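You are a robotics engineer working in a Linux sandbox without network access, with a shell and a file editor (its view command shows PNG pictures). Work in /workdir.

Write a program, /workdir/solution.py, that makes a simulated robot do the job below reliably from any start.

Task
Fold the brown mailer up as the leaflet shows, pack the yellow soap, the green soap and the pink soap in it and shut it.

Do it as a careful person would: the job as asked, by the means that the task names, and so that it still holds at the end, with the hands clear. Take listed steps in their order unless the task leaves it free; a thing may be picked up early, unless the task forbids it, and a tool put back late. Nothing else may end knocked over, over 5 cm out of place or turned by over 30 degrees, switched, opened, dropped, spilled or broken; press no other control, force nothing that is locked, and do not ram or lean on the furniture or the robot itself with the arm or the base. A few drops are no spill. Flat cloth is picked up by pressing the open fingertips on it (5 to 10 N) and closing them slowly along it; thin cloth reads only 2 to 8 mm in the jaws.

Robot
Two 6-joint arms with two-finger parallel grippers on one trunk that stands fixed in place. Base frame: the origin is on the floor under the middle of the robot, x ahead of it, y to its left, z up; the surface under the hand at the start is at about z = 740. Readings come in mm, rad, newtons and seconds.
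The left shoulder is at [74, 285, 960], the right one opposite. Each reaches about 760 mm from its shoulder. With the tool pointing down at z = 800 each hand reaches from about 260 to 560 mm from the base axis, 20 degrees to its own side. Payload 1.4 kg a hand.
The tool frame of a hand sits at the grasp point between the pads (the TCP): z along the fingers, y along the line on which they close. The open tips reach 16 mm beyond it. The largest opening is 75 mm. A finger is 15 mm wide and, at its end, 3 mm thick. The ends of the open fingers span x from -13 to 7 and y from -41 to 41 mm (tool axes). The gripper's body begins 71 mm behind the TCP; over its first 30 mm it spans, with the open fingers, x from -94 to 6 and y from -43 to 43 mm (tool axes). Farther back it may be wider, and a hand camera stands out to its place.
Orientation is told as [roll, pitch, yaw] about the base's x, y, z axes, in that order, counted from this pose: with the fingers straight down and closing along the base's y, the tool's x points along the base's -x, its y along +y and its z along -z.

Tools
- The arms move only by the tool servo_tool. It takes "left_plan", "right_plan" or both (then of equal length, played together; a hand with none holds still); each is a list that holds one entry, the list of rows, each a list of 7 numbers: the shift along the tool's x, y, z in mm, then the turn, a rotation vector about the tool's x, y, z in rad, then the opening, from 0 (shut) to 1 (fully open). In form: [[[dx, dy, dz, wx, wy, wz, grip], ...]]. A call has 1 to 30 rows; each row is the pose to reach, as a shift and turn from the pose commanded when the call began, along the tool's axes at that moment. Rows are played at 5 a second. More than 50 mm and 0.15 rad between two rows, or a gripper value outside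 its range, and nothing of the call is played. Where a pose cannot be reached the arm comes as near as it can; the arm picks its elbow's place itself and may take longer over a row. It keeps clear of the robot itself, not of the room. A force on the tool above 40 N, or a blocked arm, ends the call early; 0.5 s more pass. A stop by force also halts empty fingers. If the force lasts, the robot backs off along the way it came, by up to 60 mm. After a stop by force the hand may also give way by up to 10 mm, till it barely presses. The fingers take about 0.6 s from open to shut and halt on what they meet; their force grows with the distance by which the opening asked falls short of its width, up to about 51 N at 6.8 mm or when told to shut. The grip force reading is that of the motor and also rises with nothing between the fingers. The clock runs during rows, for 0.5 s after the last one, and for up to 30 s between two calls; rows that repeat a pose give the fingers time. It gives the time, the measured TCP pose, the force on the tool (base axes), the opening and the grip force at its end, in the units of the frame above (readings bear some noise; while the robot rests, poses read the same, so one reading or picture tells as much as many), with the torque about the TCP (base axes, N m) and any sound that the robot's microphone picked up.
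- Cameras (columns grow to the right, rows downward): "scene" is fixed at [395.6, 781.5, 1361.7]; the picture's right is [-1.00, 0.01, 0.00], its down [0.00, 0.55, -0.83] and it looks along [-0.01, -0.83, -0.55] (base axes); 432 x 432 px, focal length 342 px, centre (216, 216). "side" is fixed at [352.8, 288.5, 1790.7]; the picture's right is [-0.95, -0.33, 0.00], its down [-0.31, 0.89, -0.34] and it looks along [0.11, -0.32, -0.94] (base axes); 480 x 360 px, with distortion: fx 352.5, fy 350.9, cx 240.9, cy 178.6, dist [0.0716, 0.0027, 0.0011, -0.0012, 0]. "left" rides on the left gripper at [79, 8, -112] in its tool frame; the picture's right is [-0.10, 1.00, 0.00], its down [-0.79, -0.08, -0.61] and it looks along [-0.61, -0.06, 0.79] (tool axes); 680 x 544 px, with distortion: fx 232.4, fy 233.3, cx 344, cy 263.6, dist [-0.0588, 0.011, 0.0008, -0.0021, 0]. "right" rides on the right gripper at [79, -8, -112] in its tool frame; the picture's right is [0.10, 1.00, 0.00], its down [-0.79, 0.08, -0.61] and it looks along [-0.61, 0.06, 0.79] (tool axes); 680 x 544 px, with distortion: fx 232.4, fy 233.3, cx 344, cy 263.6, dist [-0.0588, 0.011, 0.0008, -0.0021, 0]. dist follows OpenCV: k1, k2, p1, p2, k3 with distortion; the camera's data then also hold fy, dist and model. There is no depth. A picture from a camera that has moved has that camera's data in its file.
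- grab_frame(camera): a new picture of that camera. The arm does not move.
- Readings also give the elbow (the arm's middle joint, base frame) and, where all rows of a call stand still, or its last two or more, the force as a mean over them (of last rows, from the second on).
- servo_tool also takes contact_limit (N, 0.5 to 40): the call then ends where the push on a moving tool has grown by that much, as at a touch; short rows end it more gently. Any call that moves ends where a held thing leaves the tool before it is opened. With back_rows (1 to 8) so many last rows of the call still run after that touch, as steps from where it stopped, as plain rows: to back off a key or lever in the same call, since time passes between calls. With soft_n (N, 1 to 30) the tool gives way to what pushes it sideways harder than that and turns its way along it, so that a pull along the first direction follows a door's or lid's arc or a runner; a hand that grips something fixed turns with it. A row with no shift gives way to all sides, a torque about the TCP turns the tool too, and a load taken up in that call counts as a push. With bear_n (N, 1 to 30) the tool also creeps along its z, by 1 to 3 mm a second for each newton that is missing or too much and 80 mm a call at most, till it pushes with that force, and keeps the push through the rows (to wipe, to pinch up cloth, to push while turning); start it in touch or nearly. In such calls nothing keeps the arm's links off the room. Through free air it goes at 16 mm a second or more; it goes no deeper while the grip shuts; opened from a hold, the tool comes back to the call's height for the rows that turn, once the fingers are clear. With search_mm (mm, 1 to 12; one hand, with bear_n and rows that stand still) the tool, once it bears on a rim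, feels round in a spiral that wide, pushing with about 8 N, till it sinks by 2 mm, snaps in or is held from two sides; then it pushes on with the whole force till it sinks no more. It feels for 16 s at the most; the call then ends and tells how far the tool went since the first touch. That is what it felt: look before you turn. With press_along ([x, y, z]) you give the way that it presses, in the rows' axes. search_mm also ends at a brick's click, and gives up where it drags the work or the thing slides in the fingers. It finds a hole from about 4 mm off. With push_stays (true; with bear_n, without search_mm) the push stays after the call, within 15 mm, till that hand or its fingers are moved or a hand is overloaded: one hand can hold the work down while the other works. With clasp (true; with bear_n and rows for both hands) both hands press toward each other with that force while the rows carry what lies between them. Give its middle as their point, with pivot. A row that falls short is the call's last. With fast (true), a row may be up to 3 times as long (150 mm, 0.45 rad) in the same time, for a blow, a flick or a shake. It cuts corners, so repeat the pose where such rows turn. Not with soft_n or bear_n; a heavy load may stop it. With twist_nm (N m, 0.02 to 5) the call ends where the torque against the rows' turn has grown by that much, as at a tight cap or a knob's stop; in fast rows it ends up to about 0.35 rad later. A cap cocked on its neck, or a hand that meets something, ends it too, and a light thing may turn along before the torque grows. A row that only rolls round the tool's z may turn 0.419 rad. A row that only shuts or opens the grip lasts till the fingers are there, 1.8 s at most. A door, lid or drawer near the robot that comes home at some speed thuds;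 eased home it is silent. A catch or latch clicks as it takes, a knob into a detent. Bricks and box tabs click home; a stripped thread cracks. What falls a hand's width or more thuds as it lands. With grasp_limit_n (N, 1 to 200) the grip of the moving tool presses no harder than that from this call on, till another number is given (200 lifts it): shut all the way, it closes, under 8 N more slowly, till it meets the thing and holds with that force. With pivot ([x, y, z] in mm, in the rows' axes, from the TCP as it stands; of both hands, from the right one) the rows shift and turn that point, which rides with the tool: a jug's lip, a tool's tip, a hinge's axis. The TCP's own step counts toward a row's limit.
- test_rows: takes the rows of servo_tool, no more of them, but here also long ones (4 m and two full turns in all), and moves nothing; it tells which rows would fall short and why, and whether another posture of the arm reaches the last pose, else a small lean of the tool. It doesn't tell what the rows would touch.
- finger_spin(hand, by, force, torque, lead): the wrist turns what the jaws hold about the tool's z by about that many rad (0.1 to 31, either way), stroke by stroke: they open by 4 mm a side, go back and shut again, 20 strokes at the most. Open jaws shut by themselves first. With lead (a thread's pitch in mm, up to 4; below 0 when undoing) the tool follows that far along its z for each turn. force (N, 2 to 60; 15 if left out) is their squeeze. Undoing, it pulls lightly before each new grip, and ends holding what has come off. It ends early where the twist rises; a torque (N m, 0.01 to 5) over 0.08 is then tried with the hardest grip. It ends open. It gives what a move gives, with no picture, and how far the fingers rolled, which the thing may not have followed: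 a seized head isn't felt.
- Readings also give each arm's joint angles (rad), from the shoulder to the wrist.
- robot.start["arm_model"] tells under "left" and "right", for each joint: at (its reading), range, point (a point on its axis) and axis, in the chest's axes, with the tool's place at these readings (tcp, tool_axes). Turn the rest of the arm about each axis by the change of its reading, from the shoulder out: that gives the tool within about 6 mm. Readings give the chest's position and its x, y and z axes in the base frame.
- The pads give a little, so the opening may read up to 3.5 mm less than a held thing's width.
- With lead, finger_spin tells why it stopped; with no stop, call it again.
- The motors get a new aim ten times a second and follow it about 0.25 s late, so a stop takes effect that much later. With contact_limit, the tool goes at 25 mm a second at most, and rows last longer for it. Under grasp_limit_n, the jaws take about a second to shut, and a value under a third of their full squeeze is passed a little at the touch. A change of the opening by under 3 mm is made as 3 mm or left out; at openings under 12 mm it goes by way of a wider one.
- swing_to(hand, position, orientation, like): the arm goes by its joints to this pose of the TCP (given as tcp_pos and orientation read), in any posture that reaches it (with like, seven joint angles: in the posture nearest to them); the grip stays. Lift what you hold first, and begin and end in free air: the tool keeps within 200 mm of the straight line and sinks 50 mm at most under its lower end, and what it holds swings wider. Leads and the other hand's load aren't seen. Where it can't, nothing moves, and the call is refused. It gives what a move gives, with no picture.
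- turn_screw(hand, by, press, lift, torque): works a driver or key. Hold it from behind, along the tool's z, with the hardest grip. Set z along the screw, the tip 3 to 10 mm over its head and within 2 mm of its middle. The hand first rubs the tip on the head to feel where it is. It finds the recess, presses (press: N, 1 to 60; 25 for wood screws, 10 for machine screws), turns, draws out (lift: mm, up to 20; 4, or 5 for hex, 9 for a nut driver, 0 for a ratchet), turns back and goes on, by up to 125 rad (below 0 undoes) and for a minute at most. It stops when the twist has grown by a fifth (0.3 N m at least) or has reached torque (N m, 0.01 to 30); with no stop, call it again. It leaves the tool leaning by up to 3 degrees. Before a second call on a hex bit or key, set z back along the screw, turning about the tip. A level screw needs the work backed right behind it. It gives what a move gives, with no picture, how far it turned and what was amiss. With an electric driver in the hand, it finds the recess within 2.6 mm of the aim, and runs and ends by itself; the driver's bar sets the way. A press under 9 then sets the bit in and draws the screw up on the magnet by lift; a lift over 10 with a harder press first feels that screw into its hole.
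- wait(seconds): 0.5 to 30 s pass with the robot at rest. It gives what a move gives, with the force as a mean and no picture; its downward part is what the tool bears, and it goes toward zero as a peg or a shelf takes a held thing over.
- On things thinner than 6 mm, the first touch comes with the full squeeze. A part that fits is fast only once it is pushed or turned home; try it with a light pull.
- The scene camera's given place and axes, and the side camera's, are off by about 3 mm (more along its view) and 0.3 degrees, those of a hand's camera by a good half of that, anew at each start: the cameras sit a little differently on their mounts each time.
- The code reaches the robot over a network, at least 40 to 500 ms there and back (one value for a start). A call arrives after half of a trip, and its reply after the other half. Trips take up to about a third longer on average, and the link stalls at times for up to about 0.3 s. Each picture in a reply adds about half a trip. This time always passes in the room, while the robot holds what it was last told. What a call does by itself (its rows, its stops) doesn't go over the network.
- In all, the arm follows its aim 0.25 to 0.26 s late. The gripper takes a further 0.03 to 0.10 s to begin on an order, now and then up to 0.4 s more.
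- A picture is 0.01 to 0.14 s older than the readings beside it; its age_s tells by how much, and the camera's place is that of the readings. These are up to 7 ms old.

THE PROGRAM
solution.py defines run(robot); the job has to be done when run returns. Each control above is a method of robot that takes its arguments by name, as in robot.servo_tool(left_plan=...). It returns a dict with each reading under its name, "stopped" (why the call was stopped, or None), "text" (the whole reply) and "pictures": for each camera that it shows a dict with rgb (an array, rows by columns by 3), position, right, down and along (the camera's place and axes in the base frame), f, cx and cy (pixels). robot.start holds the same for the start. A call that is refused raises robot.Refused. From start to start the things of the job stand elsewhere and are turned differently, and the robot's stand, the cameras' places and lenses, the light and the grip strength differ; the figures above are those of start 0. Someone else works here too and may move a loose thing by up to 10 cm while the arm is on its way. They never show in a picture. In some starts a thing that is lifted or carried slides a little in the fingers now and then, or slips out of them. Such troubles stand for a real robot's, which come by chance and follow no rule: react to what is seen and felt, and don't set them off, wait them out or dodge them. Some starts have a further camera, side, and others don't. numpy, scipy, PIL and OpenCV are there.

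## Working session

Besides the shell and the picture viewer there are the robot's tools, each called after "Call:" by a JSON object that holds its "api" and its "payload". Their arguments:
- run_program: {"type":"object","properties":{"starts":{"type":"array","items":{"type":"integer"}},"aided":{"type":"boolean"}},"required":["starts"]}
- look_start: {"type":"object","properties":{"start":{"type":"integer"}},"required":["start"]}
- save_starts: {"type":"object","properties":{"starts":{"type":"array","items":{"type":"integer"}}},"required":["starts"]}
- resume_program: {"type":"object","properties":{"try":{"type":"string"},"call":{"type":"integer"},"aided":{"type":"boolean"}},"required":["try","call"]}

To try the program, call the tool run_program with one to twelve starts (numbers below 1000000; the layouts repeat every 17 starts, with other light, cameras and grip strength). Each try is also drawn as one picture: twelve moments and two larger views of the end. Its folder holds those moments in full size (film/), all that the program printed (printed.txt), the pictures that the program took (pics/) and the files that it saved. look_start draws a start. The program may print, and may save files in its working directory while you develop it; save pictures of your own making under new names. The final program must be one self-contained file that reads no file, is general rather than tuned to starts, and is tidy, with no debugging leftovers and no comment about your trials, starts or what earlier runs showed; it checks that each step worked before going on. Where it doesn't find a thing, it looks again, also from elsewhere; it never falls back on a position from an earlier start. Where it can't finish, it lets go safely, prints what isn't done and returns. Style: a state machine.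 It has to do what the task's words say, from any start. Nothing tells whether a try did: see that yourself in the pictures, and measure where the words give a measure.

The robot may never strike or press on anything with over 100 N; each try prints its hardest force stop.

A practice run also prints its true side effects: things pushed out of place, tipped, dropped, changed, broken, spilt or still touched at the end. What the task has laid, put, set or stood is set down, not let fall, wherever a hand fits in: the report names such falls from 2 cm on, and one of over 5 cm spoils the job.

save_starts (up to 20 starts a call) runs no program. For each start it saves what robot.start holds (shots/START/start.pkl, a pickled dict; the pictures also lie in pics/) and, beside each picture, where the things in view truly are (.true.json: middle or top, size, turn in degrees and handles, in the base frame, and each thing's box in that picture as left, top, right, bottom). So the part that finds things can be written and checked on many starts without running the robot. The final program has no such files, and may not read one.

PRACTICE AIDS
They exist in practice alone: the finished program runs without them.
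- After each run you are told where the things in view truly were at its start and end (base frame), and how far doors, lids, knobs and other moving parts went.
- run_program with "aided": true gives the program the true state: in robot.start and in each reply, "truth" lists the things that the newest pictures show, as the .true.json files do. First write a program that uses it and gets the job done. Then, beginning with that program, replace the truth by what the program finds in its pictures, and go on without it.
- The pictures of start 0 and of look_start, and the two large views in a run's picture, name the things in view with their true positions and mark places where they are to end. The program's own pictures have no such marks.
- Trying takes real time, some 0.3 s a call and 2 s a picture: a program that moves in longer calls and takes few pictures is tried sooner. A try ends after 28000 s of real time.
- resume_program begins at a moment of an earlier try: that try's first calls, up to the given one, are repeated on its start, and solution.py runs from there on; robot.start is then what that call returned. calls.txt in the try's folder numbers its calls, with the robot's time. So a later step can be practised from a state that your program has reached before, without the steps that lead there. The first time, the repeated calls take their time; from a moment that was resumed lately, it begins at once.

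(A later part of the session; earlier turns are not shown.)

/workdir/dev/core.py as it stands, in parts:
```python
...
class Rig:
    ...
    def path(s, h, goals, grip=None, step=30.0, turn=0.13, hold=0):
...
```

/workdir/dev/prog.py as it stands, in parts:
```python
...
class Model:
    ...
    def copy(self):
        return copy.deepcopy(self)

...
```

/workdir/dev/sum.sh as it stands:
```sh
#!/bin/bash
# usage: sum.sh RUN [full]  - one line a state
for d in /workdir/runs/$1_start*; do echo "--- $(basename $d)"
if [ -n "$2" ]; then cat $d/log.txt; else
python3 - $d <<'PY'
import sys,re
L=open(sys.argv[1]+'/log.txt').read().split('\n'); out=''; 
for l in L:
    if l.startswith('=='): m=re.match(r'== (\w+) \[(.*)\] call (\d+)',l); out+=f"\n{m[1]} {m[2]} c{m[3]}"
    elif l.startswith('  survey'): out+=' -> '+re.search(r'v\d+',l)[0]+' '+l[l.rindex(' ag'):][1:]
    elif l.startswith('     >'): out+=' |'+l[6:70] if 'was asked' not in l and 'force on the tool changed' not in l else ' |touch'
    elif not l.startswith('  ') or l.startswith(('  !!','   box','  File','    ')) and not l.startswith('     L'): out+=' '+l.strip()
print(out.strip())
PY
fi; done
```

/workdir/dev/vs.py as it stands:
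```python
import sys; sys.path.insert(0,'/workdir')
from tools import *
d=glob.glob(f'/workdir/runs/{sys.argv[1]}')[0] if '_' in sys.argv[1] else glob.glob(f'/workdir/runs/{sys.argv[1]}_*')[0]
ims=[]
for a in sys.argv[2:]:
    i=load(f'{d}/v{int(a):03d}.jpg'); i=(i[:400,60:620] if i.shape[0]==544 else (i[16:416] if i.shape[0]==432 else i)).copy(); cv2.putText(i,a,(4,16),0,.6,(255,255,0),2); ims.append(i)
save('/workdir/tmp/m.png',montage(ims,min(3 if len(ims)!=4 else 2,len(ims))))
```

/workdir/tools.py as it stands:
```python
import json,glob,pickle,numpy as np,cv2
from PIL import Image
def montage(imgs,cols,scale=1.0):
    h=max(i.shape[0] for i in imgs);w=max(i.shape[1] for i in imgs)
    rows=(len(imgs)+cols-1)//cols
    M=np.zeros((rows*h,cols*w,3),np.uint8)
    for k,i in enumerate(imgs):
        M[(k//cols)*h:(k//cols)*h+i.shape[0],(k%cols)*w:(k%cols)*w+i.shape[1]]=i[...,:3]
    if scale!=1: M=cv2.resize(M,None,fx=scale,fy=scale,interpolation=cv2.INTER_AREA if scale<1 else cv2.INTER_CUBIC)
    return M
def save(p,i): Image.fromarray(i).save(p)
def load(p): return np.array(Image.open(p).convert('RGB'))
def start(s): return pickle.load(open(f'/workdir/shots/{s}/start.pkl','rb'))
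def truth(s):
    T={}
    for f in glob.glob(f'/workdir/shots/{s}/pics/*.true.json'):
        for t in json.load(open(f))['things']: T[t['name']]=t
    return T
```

Call:
{"api": "run_program", "payload": {"starts": [0,2,7,11], "aided": true}}

```text
start 0: the program ran to its end; ended at 194 s after 125 calls; force stops 0; side effects: none; picture: runs/082_start0/film.png
truly, at the start (base frame, mm): brown mailer middle [371.0, -9.0, 741.0], turned -105.0 degrees; yellow soap middle [337.0, 270.0, 748.0], turned -115.0 degrees; brown mailer inside top [375.0, -10.0, 743.0], turned -105.0 degrees; green soap middle [333.0, -352.0, 748.0], turned -125.0 degrees; pink soap middle [510.0, -338.0, 748.0], turned -106.0 degrees; brown mailer right inner wall middle [320.0, -201.0, 741.0], turned to -0.0 degrees (shut 90.0, open 0.0); brown mailer right wall top middle [329.0, -168.0, 741.0], turned to -0.0 degrees (shut 90.0, open 0.0); brown mailer right outer wall middle [338.0, -134.0, 741.0], turned to -0.0 degrees (shut 90.0, open 0.0); brown mailer right back ear middle [420.0, -143.0, 741.0], turned to 0.0 degrees (shut 90.0, open 0.0); brown mailer front wall middle [291.0, 12.0, 741.0], turned to 0.0 degrees (shut 90.0, open 0.0); brown mailer right front ear middle [262.0, -102.0, 741.0], turned to -0.0 degrees (shut 90.0, open 0.0); brown mailer left front ear middle [322.0, 126.0, 741.0], turned to -0.0 degrees (shut 90.0, open 0.0); brown mailer right lid wing middle [502.0, -157.0, 741.0], turned to 0.0 degrees (shut 90.0, open 0.0); brown mailer left outer wall middle [404.0, 117.0, 741.0], turned to -0.0 degrees (shut 90.0, open 0.0); brown mailer back wall middle [452.0, -30.0, 741.0], turned to -0.0 degrees (shut 90.0, open 0.0); brown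 mailer left wall top middle [413.0, 151.0, 741.0], turned to -0.0 degrees (shut 90.0, open 0.0)
truly, at the end (base frame, mm): brown mailer middle [412.0, -20.0, 741.0], turned -93.0 degrees; yellow soap middle [337.0, 270.0, 748.0], turned -115.0 degrees; brown mailer inside top [416.0, -20.0, 743.0], turned -93.0 degrees; green soap middle [333.0, -352.0, 748.0], turned -125.0 degrees; pink soap middle [510.0, -338.0, 748.0], turned -106.0 degrees; brown mailer right back ear middle [467.0, -117.0, 778.0], turned to 90.0 degrees (shut 90.0, open 0.0); brown mailer right wall top middle [404.0, -184.0, 742.0], turned to 0.0 degrees (shut 90.0, open 0.0); brown mailer right inner wall middle [402.0, -218.0, 742.0], turned to -0.0 degrees (shut 90.0, open 0.0); brown mailer left wall top middle [420.0, 145.0, 742.0], turned to 0.1 degrees (shut 90.0, open 0.0); brown mailer left back ear middle [476.0, 72.0, 778.0], turned to 90.0 degrees (shut 90.0, open 0.0); brown mailer right outer wall middle [405.0, -149.0, 742.0], turned to 0.0 degrees (shut 90.0, open 0.0); brown mailer left inner wall middle [422.0, 179.0, 742.0], turned to -0.0 degrees (shut 90.0, open 0.0); brown mailer left outer wall middle [418.0, 110.0, 742.0], turned to 0.0 degrees (shut 90.0, open 0.0); brown mailer right lid wing middle [543.0, -136.0, 815.0], turned to 0.0 degrees (shut 90.0, open 0.0); brown mailer left front ear middle [336.0, 102.0, 742.0], turned to 0.4 degrees (shut 90.0, open 0.0); brown mailer right front ear middle [325.0, -133.0, 742.0], turned to 0.4 degrees (shut 90.0, open 0.0)
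truly, parts that move: brown mailer right inner wall turns from 90 (shut) to 0 (open) degrees: -0 at the start, -0 to -0 on the way, -0 at the end; brown mailer right wall top turns from 90 (shut) to 0 (open) degrees: -0 at the start, -0 to -0 on the way, 0 at the end; brown mailer right outer wall turns from 90 (shut) to 0 (open) degrees: -0 at the start, -0 to 0.1 on the way, 0 at the end; brown mailer right back ear turns from 90 (shut) to 0 (open) degrees: 0 at the start, 0 to 157.1 on the way, 90 at the end; brown mailer front wall turns from 90 (shut) to 0 (open) degrees: 0 at the start, 0 to 1.1 on the way, 1.1 at the end; brown mailer right front ear turns from 90 (shut) to 0 (open) degrees: -0 at the start, -0 to 0.4 on the way, 0.4 at the end; brown mailer left front ear turns from 90 (shut) to 0 (open) degrees: -0 at the start, -0 to 0.4 on the way, 0.4 at the end; brown mailer right lid wing turns from 90 (shut) to 0 (open) degrees: 0 at the start, 0 to 0 on the way, 0 at the end
Not done: stuck at pry front wall

start 2: the program ran to its end; ended at 217 s after 145 calls; force stops 0; side effects: none; picture: runs/082_start2/film.png
truly, at the start (base frame, mm): brown mailer middle [351.0, 33.0, 741.0], turned -31.0 degrees; yellow soap middle [360.0, 331.0, 748.0], turned -57.0 degrees; brown mailer inside top [353.0, 37.0, 743.0], turned -31.0 degrees; green soap middle [288.0, -320.0, 748.0], turned -102.0 degrees; pink soap middle [408.0, -302.0, 748.0], turned -82.0 degrees; brown mailer back wall middle [394.0, 105.0, 741.0], turned to -0.0 degrees (shut 90.0, open 0.0); brown mailer right front ear middle [411.0, -97.0, 741.0], turned to -0.0 degrees (shut 90.0, open 0.0); brown mailer left outer wall middle [240.0, 100.0, 741.0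], turned to -0.0 degrees (shut 90.0, open 0.0); brown mailer left back ear middle [292.0, 163.0, 741.0], turned to 0.0 degrees (shut 90.0, open 0.0); brown mailer front wall middle [309.0, -38.0, 741.0], turned to 0.0 degrees (shut 90.0, open 0.0); brown mailer left wall top middle [210.0, 117.0, 741.0], turned to -0.0 degrees (shut 90.0, open 0.0); brown mailer left front ear middle [209.0, 23.0, 741.0], turned to -0.0 degrees (shut 90.0, open 0.0); brown mailer lid middle [435.0, 175.0, 741.0], turned to -0.0 degrees (shut 90.0, open 0.0); brown mailer left lid wing middle [341.0, 231.0, 741.0], turned to 0.0 degrees (shut 90.0, open 0.0); brown mailer left inner wall middle [180.0, 135.0, 741.0], turned to -0.0 degrees (shut 90.0, open 0.0); brown mailer right back ear middle [494.0, 43.0, 741.0], turned to 0.0 degrees (shut 90.0, open 0.0)
truly, at the end (base frame, mm): brown mailer middle [393.0, 19.0, 741.0], turned -89.0 degrees; yellow soap middle [360.0, 331.0, 748.0], turned -57.0 degrees; brown mailer inside top [397.0, 19.0, 743.0], turned -89.0 degrees; green soap middle [348.0, -391.0, 748.0], turned -90.0 degrees; pink soap middle [408.0, -302.0, 748.0], turned -82.0 degrees; brown mailer left back ear middle [449.0, 115.0, 779.0], turned to 90.0 degrees (shut 90.0, open 0.0); brown mailer left wall top middle [391.0, 184.0, 742.0], turned to 0.0 degrees (shut 90.0, open 0.0); brown mailer right back ear middle [451.0, -75.0, 779.0], turned to 90.4 degrees (shut 90.0, open 0.0); brown mailer left inner wall middle [391.0, 218.0, 742.0], turned to 0.0 degrees (shut 90.0, open 0.0); brown mailer right wall top middle [395.0, -146.0, 742.0], turned to 0.0 degrees (shut 90.0, open 0.0); brown mailer left outer wall middle [392.0, 149.0, 742.0], turned to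 0.0 degrees (shut 90.0, open 0.0); brown mailer right inner wall middle [396.0, -180.0, 742.0], turned to -0.0 degrees (shut 90.0, open 0.0); brown mailer right outer wall middle [395.0, -111.0, 742.0], turned to 0.2 degrees (shut 90.0, open 0.0); brown mailer left lid wing middle [523.0, 131.0, 821.0], turned to 0.0 degrees (shut 90.0, open 0.0); brown mailer right lid wing middle [526.0, -90.0, 821.0], turned to -1.4 degrees (shut 90.0, open 0.0); brown mailer left front ear middle [310.0, 136.0, 742.0], turned to 0.3 degrees (shut 90.0, open 0.0)
truly, parts that move: brown mailer back wall turns from 90 (shut) to 0 (open) degrees: -0 at the start, -0 to 92.7 on the way, 45.5 at the end; brown mailer right front ear turns from 90 (shut) to 0 (open) degrees: -0 at the start, -0 to 1.2 on the way, 1.2 at the end; brown mailer left outer wall turns from 90 (shut) to 0 (open) degrees: -0 at the start, -0 to 0.4 on the way, 0 at the end; brown mailer left back ear turns from 90 (shut) to 0 (open) degrees: 0 at the start, 0 to 161.8 on the way, 90 at the end; brown mailer front wall turns from 90 (shut) to 0 (open) degrees: 0 at the start, 0 to 1.3 on the way, 1.3 at the end; brown mailer left wall top turns from 90 (shut) to 0 (open) degrees: -0 at the start, -0 to -0 on the way, 0 at the end; brown mailer left front ear turns from 90 (shut) to 0 (open) degrees: -0 at the start, -0 to 0.3 on the way, 0.3 at the end; brown mailer lid turns from 90 (shut) to 0 (open) degrees: -0 at the start, -1.2 to -0 on the way, -1.2 at the end
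Not done: stuck at pry front wall

start 7: the program ran to its end; ended at 180 s after 122 calls; force stops 0; side effects: none; picture: runs/082_start7/film.png
truly, at the start (base frame, mm): brown mailer middle [463.0, 63.0, 741.0], turned -137.0 degrees; yellow soap middle [442.0, 397.0, 748.0], turned -126.0 degrees; brown mailer inside top [466.0, 60.0, 743.0], turned -137.0 degrees; green soap middle [432.0, -247.0, 748.0], turned -78.0 degrees; pink soap middle [572.0, -284.0, 748.0], turned -69.0 degrees; brown mailer right inner wall middle [318.0, -73.0, 741.0], turned to -0.0 degrees (shut 90.0, open 0.0); brown mailer right back ear middle [433.0, -77.0, 741.0], turned to 0.0 degrees (shut 90.0, open 0.0); brown mailer right wall top middle [343.0, -50.0, 741.0], turned to -0.0 degrees (shut 90.0, open 0.0); brown mailer right outer wall middle [368.0, -26.0, 741.0], turned to -0.0 degrees (shut 90.0, open 0.0); brown mailer right lid wing middle [495.0, -132.0, 741.0], turned to 0.0 degrees (shut 90.0, open 0.0); brown mailer front wall middle [407.0, 123.0, 741.0], turned to 0.0 degrees (shut 90.0, open 0.0); brown mailer right front ear middle [322.0, 42.0, 741.0], turned to -0.0 degrees (shut 90.0, open 0.0); brown mailer left front ear middle [493.0, 203.0, 741.0], turned to -0.0 degrees (shut 90.0, open 0.0); brown mailer back wall middle [520.0, 2.0, 741.0], turned to -0.0 degrees (shut 90.0, open 0.0); brown mailer lid middle [576.0, -57.0, 741.0], turned to -0.0 degrees (shut 90.0, open 0.0); brown mailer tuck flap middle [629.0, -114.0, 741.0], turned to -0.0 degrees (shut 90.0, open 0.0)
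truly, at the end (base frame, mm): brown mailer middle [413.0, 19.0, 775.0], turned -88.0 degrees; yellow soap middle [442.0, 397.0, 748.0], turned -126.0 degrees; brown mailer inside top [417.0, 19.0, 773.0], turned -88.0 degrees; green soap middle [431.0, -281.0, 748.0], turned -90.0 degrees; pink soap middle [572.0, -284.0, 748.0], turned -69.0 degrees; brown mailer right front ear middle [354.0, -101.0, 828.0], turned to 1.3 degrees (shut 90.0, open 0.0); brown mailer left front ear middle [348.0, 134.0, 828.0], turned to 0.8 degrees (shut 90.0, open 0.0); brown mailer left wall top middle [409.0, 183.0, 775.0], turned to 0.0 degrees (shut 90.0, open 0.0); brown mailer left inner wall middle [408.0, 217.0, 775.0], turned to -0.0 degrees (shut 90.0, open 0.0); brown mailer right wall top middle [418.0, -146.0, 775.0], turned to 0.3 degrees (shut 90.0, open 0.0); brown mailer left outer wall middle [410.0, 148.0, 775.0], turned to 0.1 degrees (shut 90.0, open 0.0); brown mailer right outer wall middle [417.0, -111.0, 775.0], turned to 0.3 degrees (shut 90.0, open 0.0); brown mailer right inner wall middle [419.0, -180.0, 775.0], turned to 0.2 degrees (shut 90.0, open 0.0); brown mailer front wall middle [350.0, 17.0, 828.0], turned to 1.1 degrees (shut 90.0, open 0.0); brown mailer left back ear middle [480.0, 116.0, 765.0], turned to 88.6 degrees (shut 90.0, open 0.0); brown mailer right back ear middle [485.0, -74.0, 765.0], turned to 91.4 degrees (shut 90.0, open 0.0)
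truly, parts that move: brown mailer right inner wall turns from 90 (shut) to 0 (open) degrees: -0 at the start, -0 to 0.2 on the way, 0.2 at the end; brown mailer right back ear turns from 90 (shut) to 0 (open) degrees: 0 at the start, 0 to 156 on the way, 91.4 at the end; brown mailer right wall top turns from 90 (shut) to 0 (open) degrees: -0 at the start, -0 to 0.3 on the way, 0.3 at the end; brown mailer right outer wall turns from 90 (shut) to 0 (open) degrees: -0 at the start, -0 to 3.1 on the way, 0.3 at the end; brown mailer right lid wing turns from 90 (shut) to 0 (open) degrees: 0 at the start, -1 to 0 on the way, -1 at the end; brown mailer front wall turns from 90 (shut) to 0 (open) degrees: 0 at the start, 0 to 1.1 on the way, 1.1 at the end; brown mailer right front ear turns from 90 (shut) to 0 (open) degrees: -0 at the start, -0 to 1.3 on the way, 1.3 at the end; brown mailer left front ear turns from 90 (shut) to 0 (open) degrees: -0 at the start, -0 to 0.8 on the way, 0.8 at the end
raise_back_wall: the mailer is not as expected

start 11: the program ran to its end; ended at 264 s after 185 calls; force stops 0; side effects: none; picture: runs/082_start11/film.png
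truly, at the start (base frame, mm): brown mailer middle [416.0, 53.0, 741.0], turned -83.0 degrees; yellow soap middle [408.0, 406.0, 748.0], turned -82.0 degrees; brown mailer inside top [420.0, 53.0, 743.0], turned -83.0 degrees; green soap middle [389.0, -246.0, 748.0], turned -68.0 degrees; pink soap middle [575.0, -272.0, 748.0], turned -53.0 degrees; brown mailer right front ear middle [348.0, -73.0, 741.0], turned to -0.0 degrees (shut 90.0, open 0.0); brown mailer right wall top middle [435.0, -111.0, 741.0], turned to -0.0 degrees (shut 90.0, open 0.0); brown mailer right outer wall middle [431.0, -76.0, 741.0], turned to -0.0 degrees (shut 90.0, open 0.0); brown mailer right inner wall middle [439.0, -145.0, 741.0], turned to -0.0 degrees (shut 90.0, open 0.0); brown mailer left front ear middle [321.0, 160.0, 741.0], turned to -0.0 degrees (shut 90.0, open 0.0); brown mailer front wall middle [334.0, 43.0, 741.0], turned to 0.0 degrees (shut 90.0, open 0.0); brown mailer left outer wall middle [401.0, 182.0, 741.0], turned to -0.0 degrees (shut 90.0, open 0.0); brown mailer left wall top middle [397.0, 217.0, 741.0], turned to -0.0 degrees (shut 90.0, open 0.0); brown mailer left inner wall middle [393.0, 250.0, 741.0], turned to -0.0 degrees (shut 90.0, open 0.0); brown mailer right back ear middle [510.0, -55.0, 741.0], turned to 0.0 degrees (shut 90.0, open 0.0); brown mailer left back ear middle [483.0, 179.0, 741.0], turned to 0.0 degrees (shut 90.0, open 0.0)
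truly, at the end (base frame, mm): brown mailer middle [412.0, 22.0, 742.0], turned -90.0 degrees; yellow soap middle [408.0, 406.0, 748.0], turned -82.0 degrees; brown mailer inside top [416.0, 22.0, 743.0], turned -90.0 degrees; green soap middle [397.0, -284.0, 748.0], turned -89.0 degrees; pink soap middle [575.0, -272.0, 748.0], turned -53.0 degrees; brown mailer right wall top middle [412.0, -143.0, 742.0], turned to 0.2 degrees (shut 90.0, open 0.0); brown mailer left wall top middle [412.0, 187.0, 742.0], turned to 0.1 degrees (shut 90.0, open 0.0); brown mailer right back ear middle [477.0, -73.0, 777.0], turned to 89.3 degrees (shut 90.0, open 0.0); brown mailer left inner wall middle [412.0, 221.0, 742.0], turned to 0.0 degrees (shut 90.0, open 0.0); brown mailer right inner wall middle [412.0, -177.0, 742.0], turned to 0.1 degrees (shut 90.0, open 0.0); brown mailer left back ear middle [477.0, 117.0, 777.0], turned to 89.8 degrees (shut 90.0, open 0.0); brown mailer right outer wall middle [412.0, -108.0, 741.0], turned to -0.0 degrees (shut 90.0, open 0.0); brown mailer left outer wall middle [412.0, 152.0, 742.0], turned to -0.0 degrees (shut 90.0, open 0.0); brown mailer right front ear middle [331.0, -96.0, 742.0], turned to 0.5 degrees (shut 90.0, open 0.0); brown mailer left front ear middle [330.0, 139.0, 742.0], turned to 0.6 degrees (shut 90.0, open 0.0); brown mailer left lid wing middle [559.0, 132.0, 801.0], turned to 0.0 degrees (shut 90.0, open 0.0)
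truly, parts that move: brown mailer right front ear turns from 90 (shut) to 0 (open) degrees: -0 at the start, -0 to 0.5 on the way, 0.5 at the end; brown mailer right wall top turns from 90 (shut) to 0 (open) degrees: -0 at the start, -0.1 to 0.2 on the way, 0.2 at the end; brown mailer right outer wall turns from 90 (shut) to 0 (open) degrees: -0 at the start, -0 to 0.6 on the way, -0 at the end; brown mailer right inner wall turns from 90 (shut) to 0 (open) degrees: -0 at the start, -0 to 0.1 on the way, 0.1 at the end; brown mailer left front ear turns from 90 (shut) to 0 (open) degrees: -0 at the start, -0 to 0.6 on the way, 0.6 at the end; brown mailer front wall turns from 90 (shut) to 0 (open) degrees: 0 at the start, 0 to 1.2 on the way, 0.2 at the end; brown mailer left outer wall turns from 90 (shut) to 0 (open) degrees: -0 at the start, -0 to 0.5 on the way, -0 at the end; brown mailer left wall top turns from 90 (shut) to 0 (open) degrees: -0 at the start, -0 to 0.1 on the way, 0.1 at the end
Not done: stuck at pry front wall
```

```bash
cd /workdir; dev/sum.sh 082 | cut -c1-220
```

```text
--- 082_start0
FIND  c0 -> v2 ag0.86 box(371,-9,-105)
CENTRE True c12 -> v10 ag0.89 box(370,-23,-95)
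BACK_EAR 1 c26 -> v17 ag0.88 box(370,-23,-95) beR=92
BACK_EAR -1 c44 -> v24 ag0.87 box(370,-24,-95) beL=92 beR=92
BACK_WALL  c62 -> v30 ag0.83 box(409,-24,-90) beL=90 beR=90
PRY_FRONT  c85 -> v33 ag0.82 box(409,-23,-91) beL=90 beR=90
PRY_FRONT  c95 -> v36 ag0.83 box(413,-21,-92) beL=90 beR=90
PRY_FRONT  c105 -> v39 ag0.83 box(414,-20,-93) beL=90 beR=90
PRY_FRONT  c115 -> v42 ag0.83 box(412,-20,-93) beL=90 beR=90 END (<State.PRY_FRONT: 'pry_front_wall'>,)
--- 082_start11
FIND  c0 -> v2 ag0.83 box(416,53,-83)
MOVE_SOAP 'green' c12 |touch -> v4 ag0.84 box(416,53,-83)
CENTRE True c31 -> v12 ag0.82 box(381,30,-90)
BACK_EAR 1 c45 -> v19 ag0.82 box(380,30,-90) beR=19
BACK_EAR 1 c60 -> v24 ag0.80 box(380,30,-90) beR=91
BACK_EAR -1 c74 -> v31 ag0.79 box(381,31,-90) beL=92 beR=91
BACK_WALL  c92 | 101 right hand out of reach, approached as far as the arm can:  | 111 right hand out of reach, approached as far as the arm can:  -> v37 ag0.81 box(421,20,-89) beL=90 beR=89
PRY_FRONT  c117 -> v40 ag0.82 box(432,16,-88) beL=90 beR=89
CENTRE False c127 -> v48 ag0.78 box(410,23,-90) beL=90 beR=89
PRY_FRONT  c141 -> v51 ag0.83 box(417,21,-89) beL=90 beR=89
PRY_FRONT  c151 -> v54 ag0.82 box(427,17,-88) beL=90 beR=89
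PRY_FRONT  c161 -> v57 ag0.82 box(438,11,-87) beL=90 beR=89
CENTRE False c171 -> v65 ag0.81 box(412,22,-90) beL=90 beR=89 END (<State.PRY_FRONT: 'pry_front_wall'>,)
--- 082_start2
FIND  c0 -> v2 ag0.85 box(351,33,-31)
MOVE_SOAP 'green' c12 |touch -> v4 ag0.85 box(351,33,-31)
CENTRE True c31 -> v14 ag0.87 box(353,15,-88)
BACK_EAR 1 c48 -> v21 ag0.86 box(353,15,-88) beR=91
BACK_EAR -1 c66 -> v27 ag0.86 box(354,16,-88) beL=95 beR=91
BACK_WALL  c82 -> v33 ag0.78 box(404,17,-89) beL=90 beR=90
PRY_FRONT  c105 -> v36 ag0.78 box(402,18,-90) beL=90 beR=90
PRY_FRONT  c115 -> v39 ag0.78 box(399,19,-89) beL=90 beR=90
PRY_FRONT  c125 -> v42 ag0.78 box(396,19,-89) beL=90 beR=90
PRY_FRONT  c135 -> v45 ag0.78 box(393,19,-89) beL=90 beR=90 END (<State.PRY_FRONT: 'pry_front_wall'>,)
--- 082_start7
FIND  c0 -> v2 ag0.84 box(463,63,-137)
MOVE_SOAP 'green' c12 |touch -> v4 ag0.85 box(463,63,-137)
CENTRE True c31 -> v14 ag0.77 box(366,8,-101)
CENTRE True c48 -> v22 ag0.81 box(371,18,-94)
BACK_EAR 1 c62 -> v29 ag0.79 box(371,19,-94) beR=91
BACK_EAR -1 c80 -> v36 ag0.78 box(371,19,-94) beL=93 beR=91
BACK_WALL  c98 -> v42 ag0.62 box(413,19,-88) tilt40 beL=89 beR=91 !! TROUBLE Trouble('the mailer is not as expected') [1221, 47] box(413,19,-88) tilt40 stopped
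```

```bash
cd /workdir; for k in 7 11 0; do sed -n '/== BACK_WALL/,/== PRY/p' runs/082_start$k/log.txt | cut -c1-250; done; sed -n '/== PRY/,$p' runs/082_start0/log.txt | head -8 | cut -c1-200; python3 dev/vs.py 082_start7 38 40 42 43 44
```

```text
== BACK_WALL [] call 98 t=138
  raise_back_wal  v38 R[96 81 67] lag1 jump4 v39 L[100  82  61] lag4 jump4 ag0.34 box(371,19,-94)
  raise_back_wal  v40 R[98 60 26] lag7 jump8 v41 L[96 59 24] lag13 jump16 ag0.62 box(365,16,-89) tilt3 back=48 beL=84~91 beR=94
  survey  v42 R[161 -24 169] lag1 jump4 v43 L[163 -24 167] lag4 jump5 ag0.62 box(413,19,-88) tilt40 beL=89 beR=91
  !! TROUBLE Trouble('the mailer is not as expected') [1221, 47]
   box(413,19,-88) tilt40
stopped
== BACK_WALL [] call 92 t=128
  raise_back_wal  v33 R[105  69  51] lag5 jump23 v34 L[101  80  62] lag7 jump3 ag0.87 box(381,31,-90)
  raise_back_wal  v35 R[95 84 37] lag12 jump25 v36 L[95 75 19] lag5 jump23 ag0.66 box(369,37,-89) back=23
     > 101 right hand out of reach, approached as far as the arm can: row 1 (row 1: the arm can't take that pose from thi
     > 111 right hand out of reach, approached as far as the arm can: row 1 (row 1: the arm can't take that pose from thi
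  survey  v37 R[160 -41 173] lag2 jump18 v38 L[163 -41 169] lag2 jump15 ag0.81 box(421,20,-89) beL=90 beR=89
== PRY_FRONT [] call 117 t=166
== BACK_WALL [] call 62 t=91
  raise_back_wal  v26 R[90 86 64] lag6 jump3 v27 L[94 81 65] lag3 jump4 ag0.89 box(370,-24,-95)
  raise_back_wal  v28 R[95 65 24] lag3 jump14 v29 L[95 65 27] lag3 jump12 ag0.71 box(358,-24,-95) back=38
  survey  v30 R[163 -34 167] lag4 jump9 v31 L[162 -34 169] lag3 jump9 ag0.83 box(409,-24,-90) beL=90 beR=90
== PRY_FRONT [] call 85 t=124
== PRY_FRONT [] call 85 t=124
  pry_front_wall  v32 R[ 58 -81  12] lag5 jump6 ag0.80 box(409,-24,-90) back=43
  survey  v33 R[161 -24 169] lag2 jump2 v34 L[158 -26 171] lag3 jump2 ag0.82 box(409,-23,-91) beL=90 beR=90
== PRY_FRONT [] call 95 t=142
  pry_front_wall  v35 R[ 56 -85  10] lag4 jump3 ag0.82 box(409,-23,-91)
  survey  v36 R[164 -25 169] lag2 jump3 v37 L[159 -32 169] lag2 jump6 ag0.83 box(413,-21,-92) beL=90 beR=90
== PRY_FRONT [] call 105 t=159
  pry_front_wall  v38 R[ 55 -84  11] lag5 jump2 ag0.82 box(413,-21,-92)
```

View /workdir/tmp/m.png

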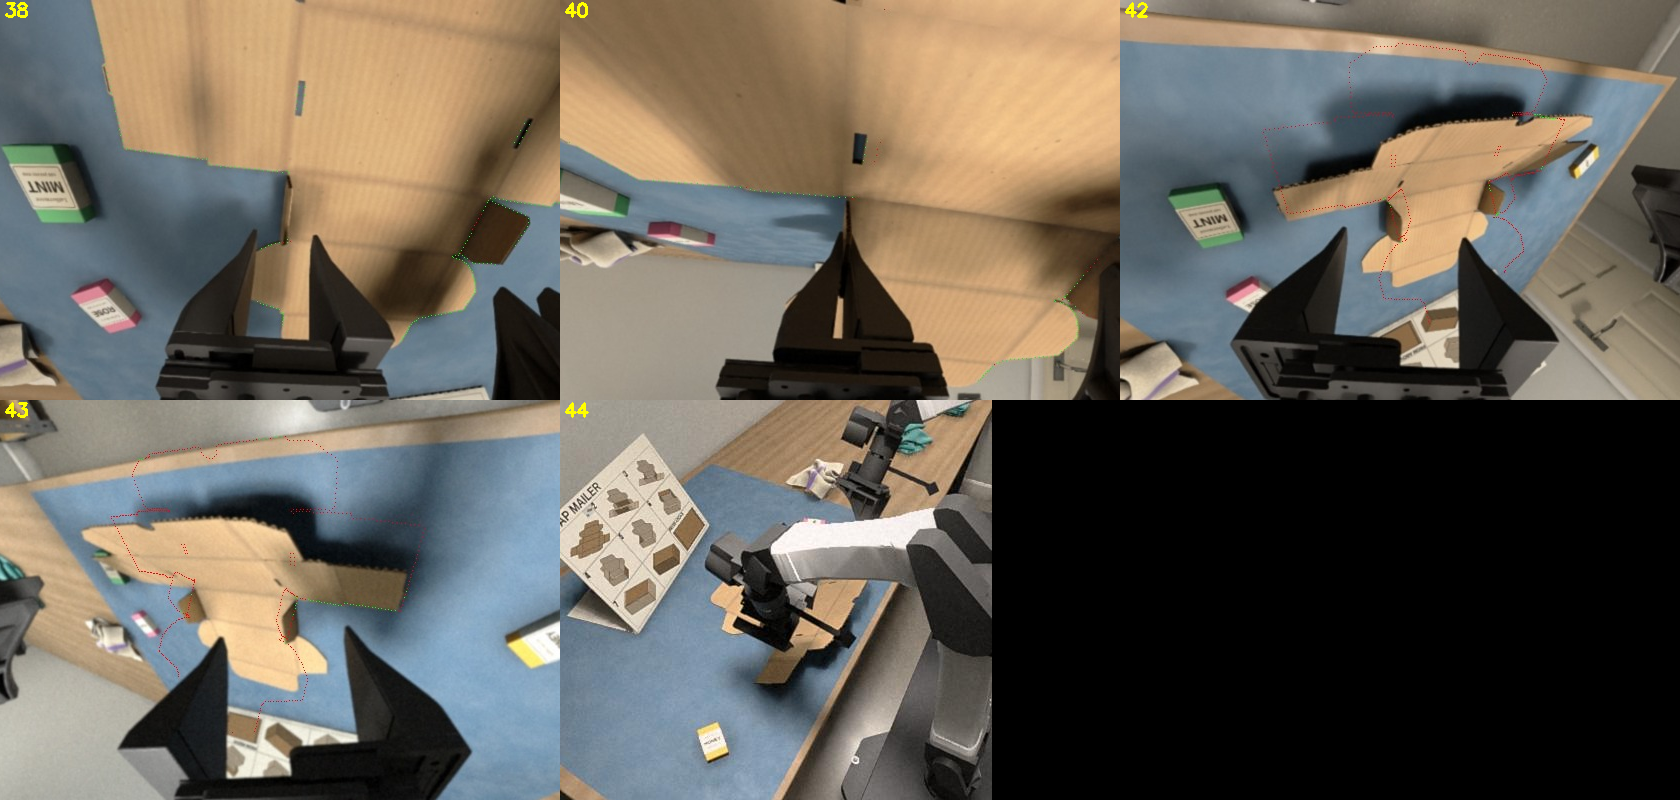

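```bash
cd /workdir; cat > dev/vs.py <<'E'
import sys; sys.path.insert(0,'/workdir')
from tools import *
ims=[]; d=None
for a in sys.argv[1:]:
    if '_' in a: d='/workdir/runs/'+a; continue
    i=load(f'{d}/v{int(a):03d}.jpg'); i=(i[:400,60:620] if i.shape[0]==544 else (i[16:416] if i.shape[0]==432 else i)).copy(); cv2.putText(i,d.split('start')[1]+':'+a,(4,16),0,.6,(255,255,0),2); ims.append(i)
save('/workdir/tmp/m.png',montage(ims,min(3 if len(ims)!=4 else 2,len(ims))))
E
python3 dev/vs.py 082_start7 39 082_start11 33 34 35 36 37; grep -n "" runs/082_start11/log.txt | sed -n '/== BACK_EAR \[-1/,/== BACK_WALL/p' | cut -c1-200
```

```text
24:== BACK_EAR [-1] call 74 t=93
25:  pin  v26 R[61 80 17] lag3 jump8 ag0.86 box(380,30,-90)
26:  fold_back_ear  v27 L[146  72  19] lag9 jump5 ag0.87 box(380,30,-90)
27:  fold_back_ear  v28 L[140  72  20] lag6 jump4 ag0.86 box(381,31,-90) beL=5
28:  fold_back_ear  v29 L[143  74  18] lag7 jump0 ag0.88 box(381,31,-90) beL=15
29:  fold_flap  v30 L[106  73  38] lag9 jump3 ag0.83 box(381,31,-90) beL=57
30:  survey  v31 R[158 -29 168] lag3 jump5 v32 L[165 -34 169] lag7 jump4 ag0.79 box(381,31,-90) beL=92 beR=91
31:== BACK_WALL [] call 92 t=128
```

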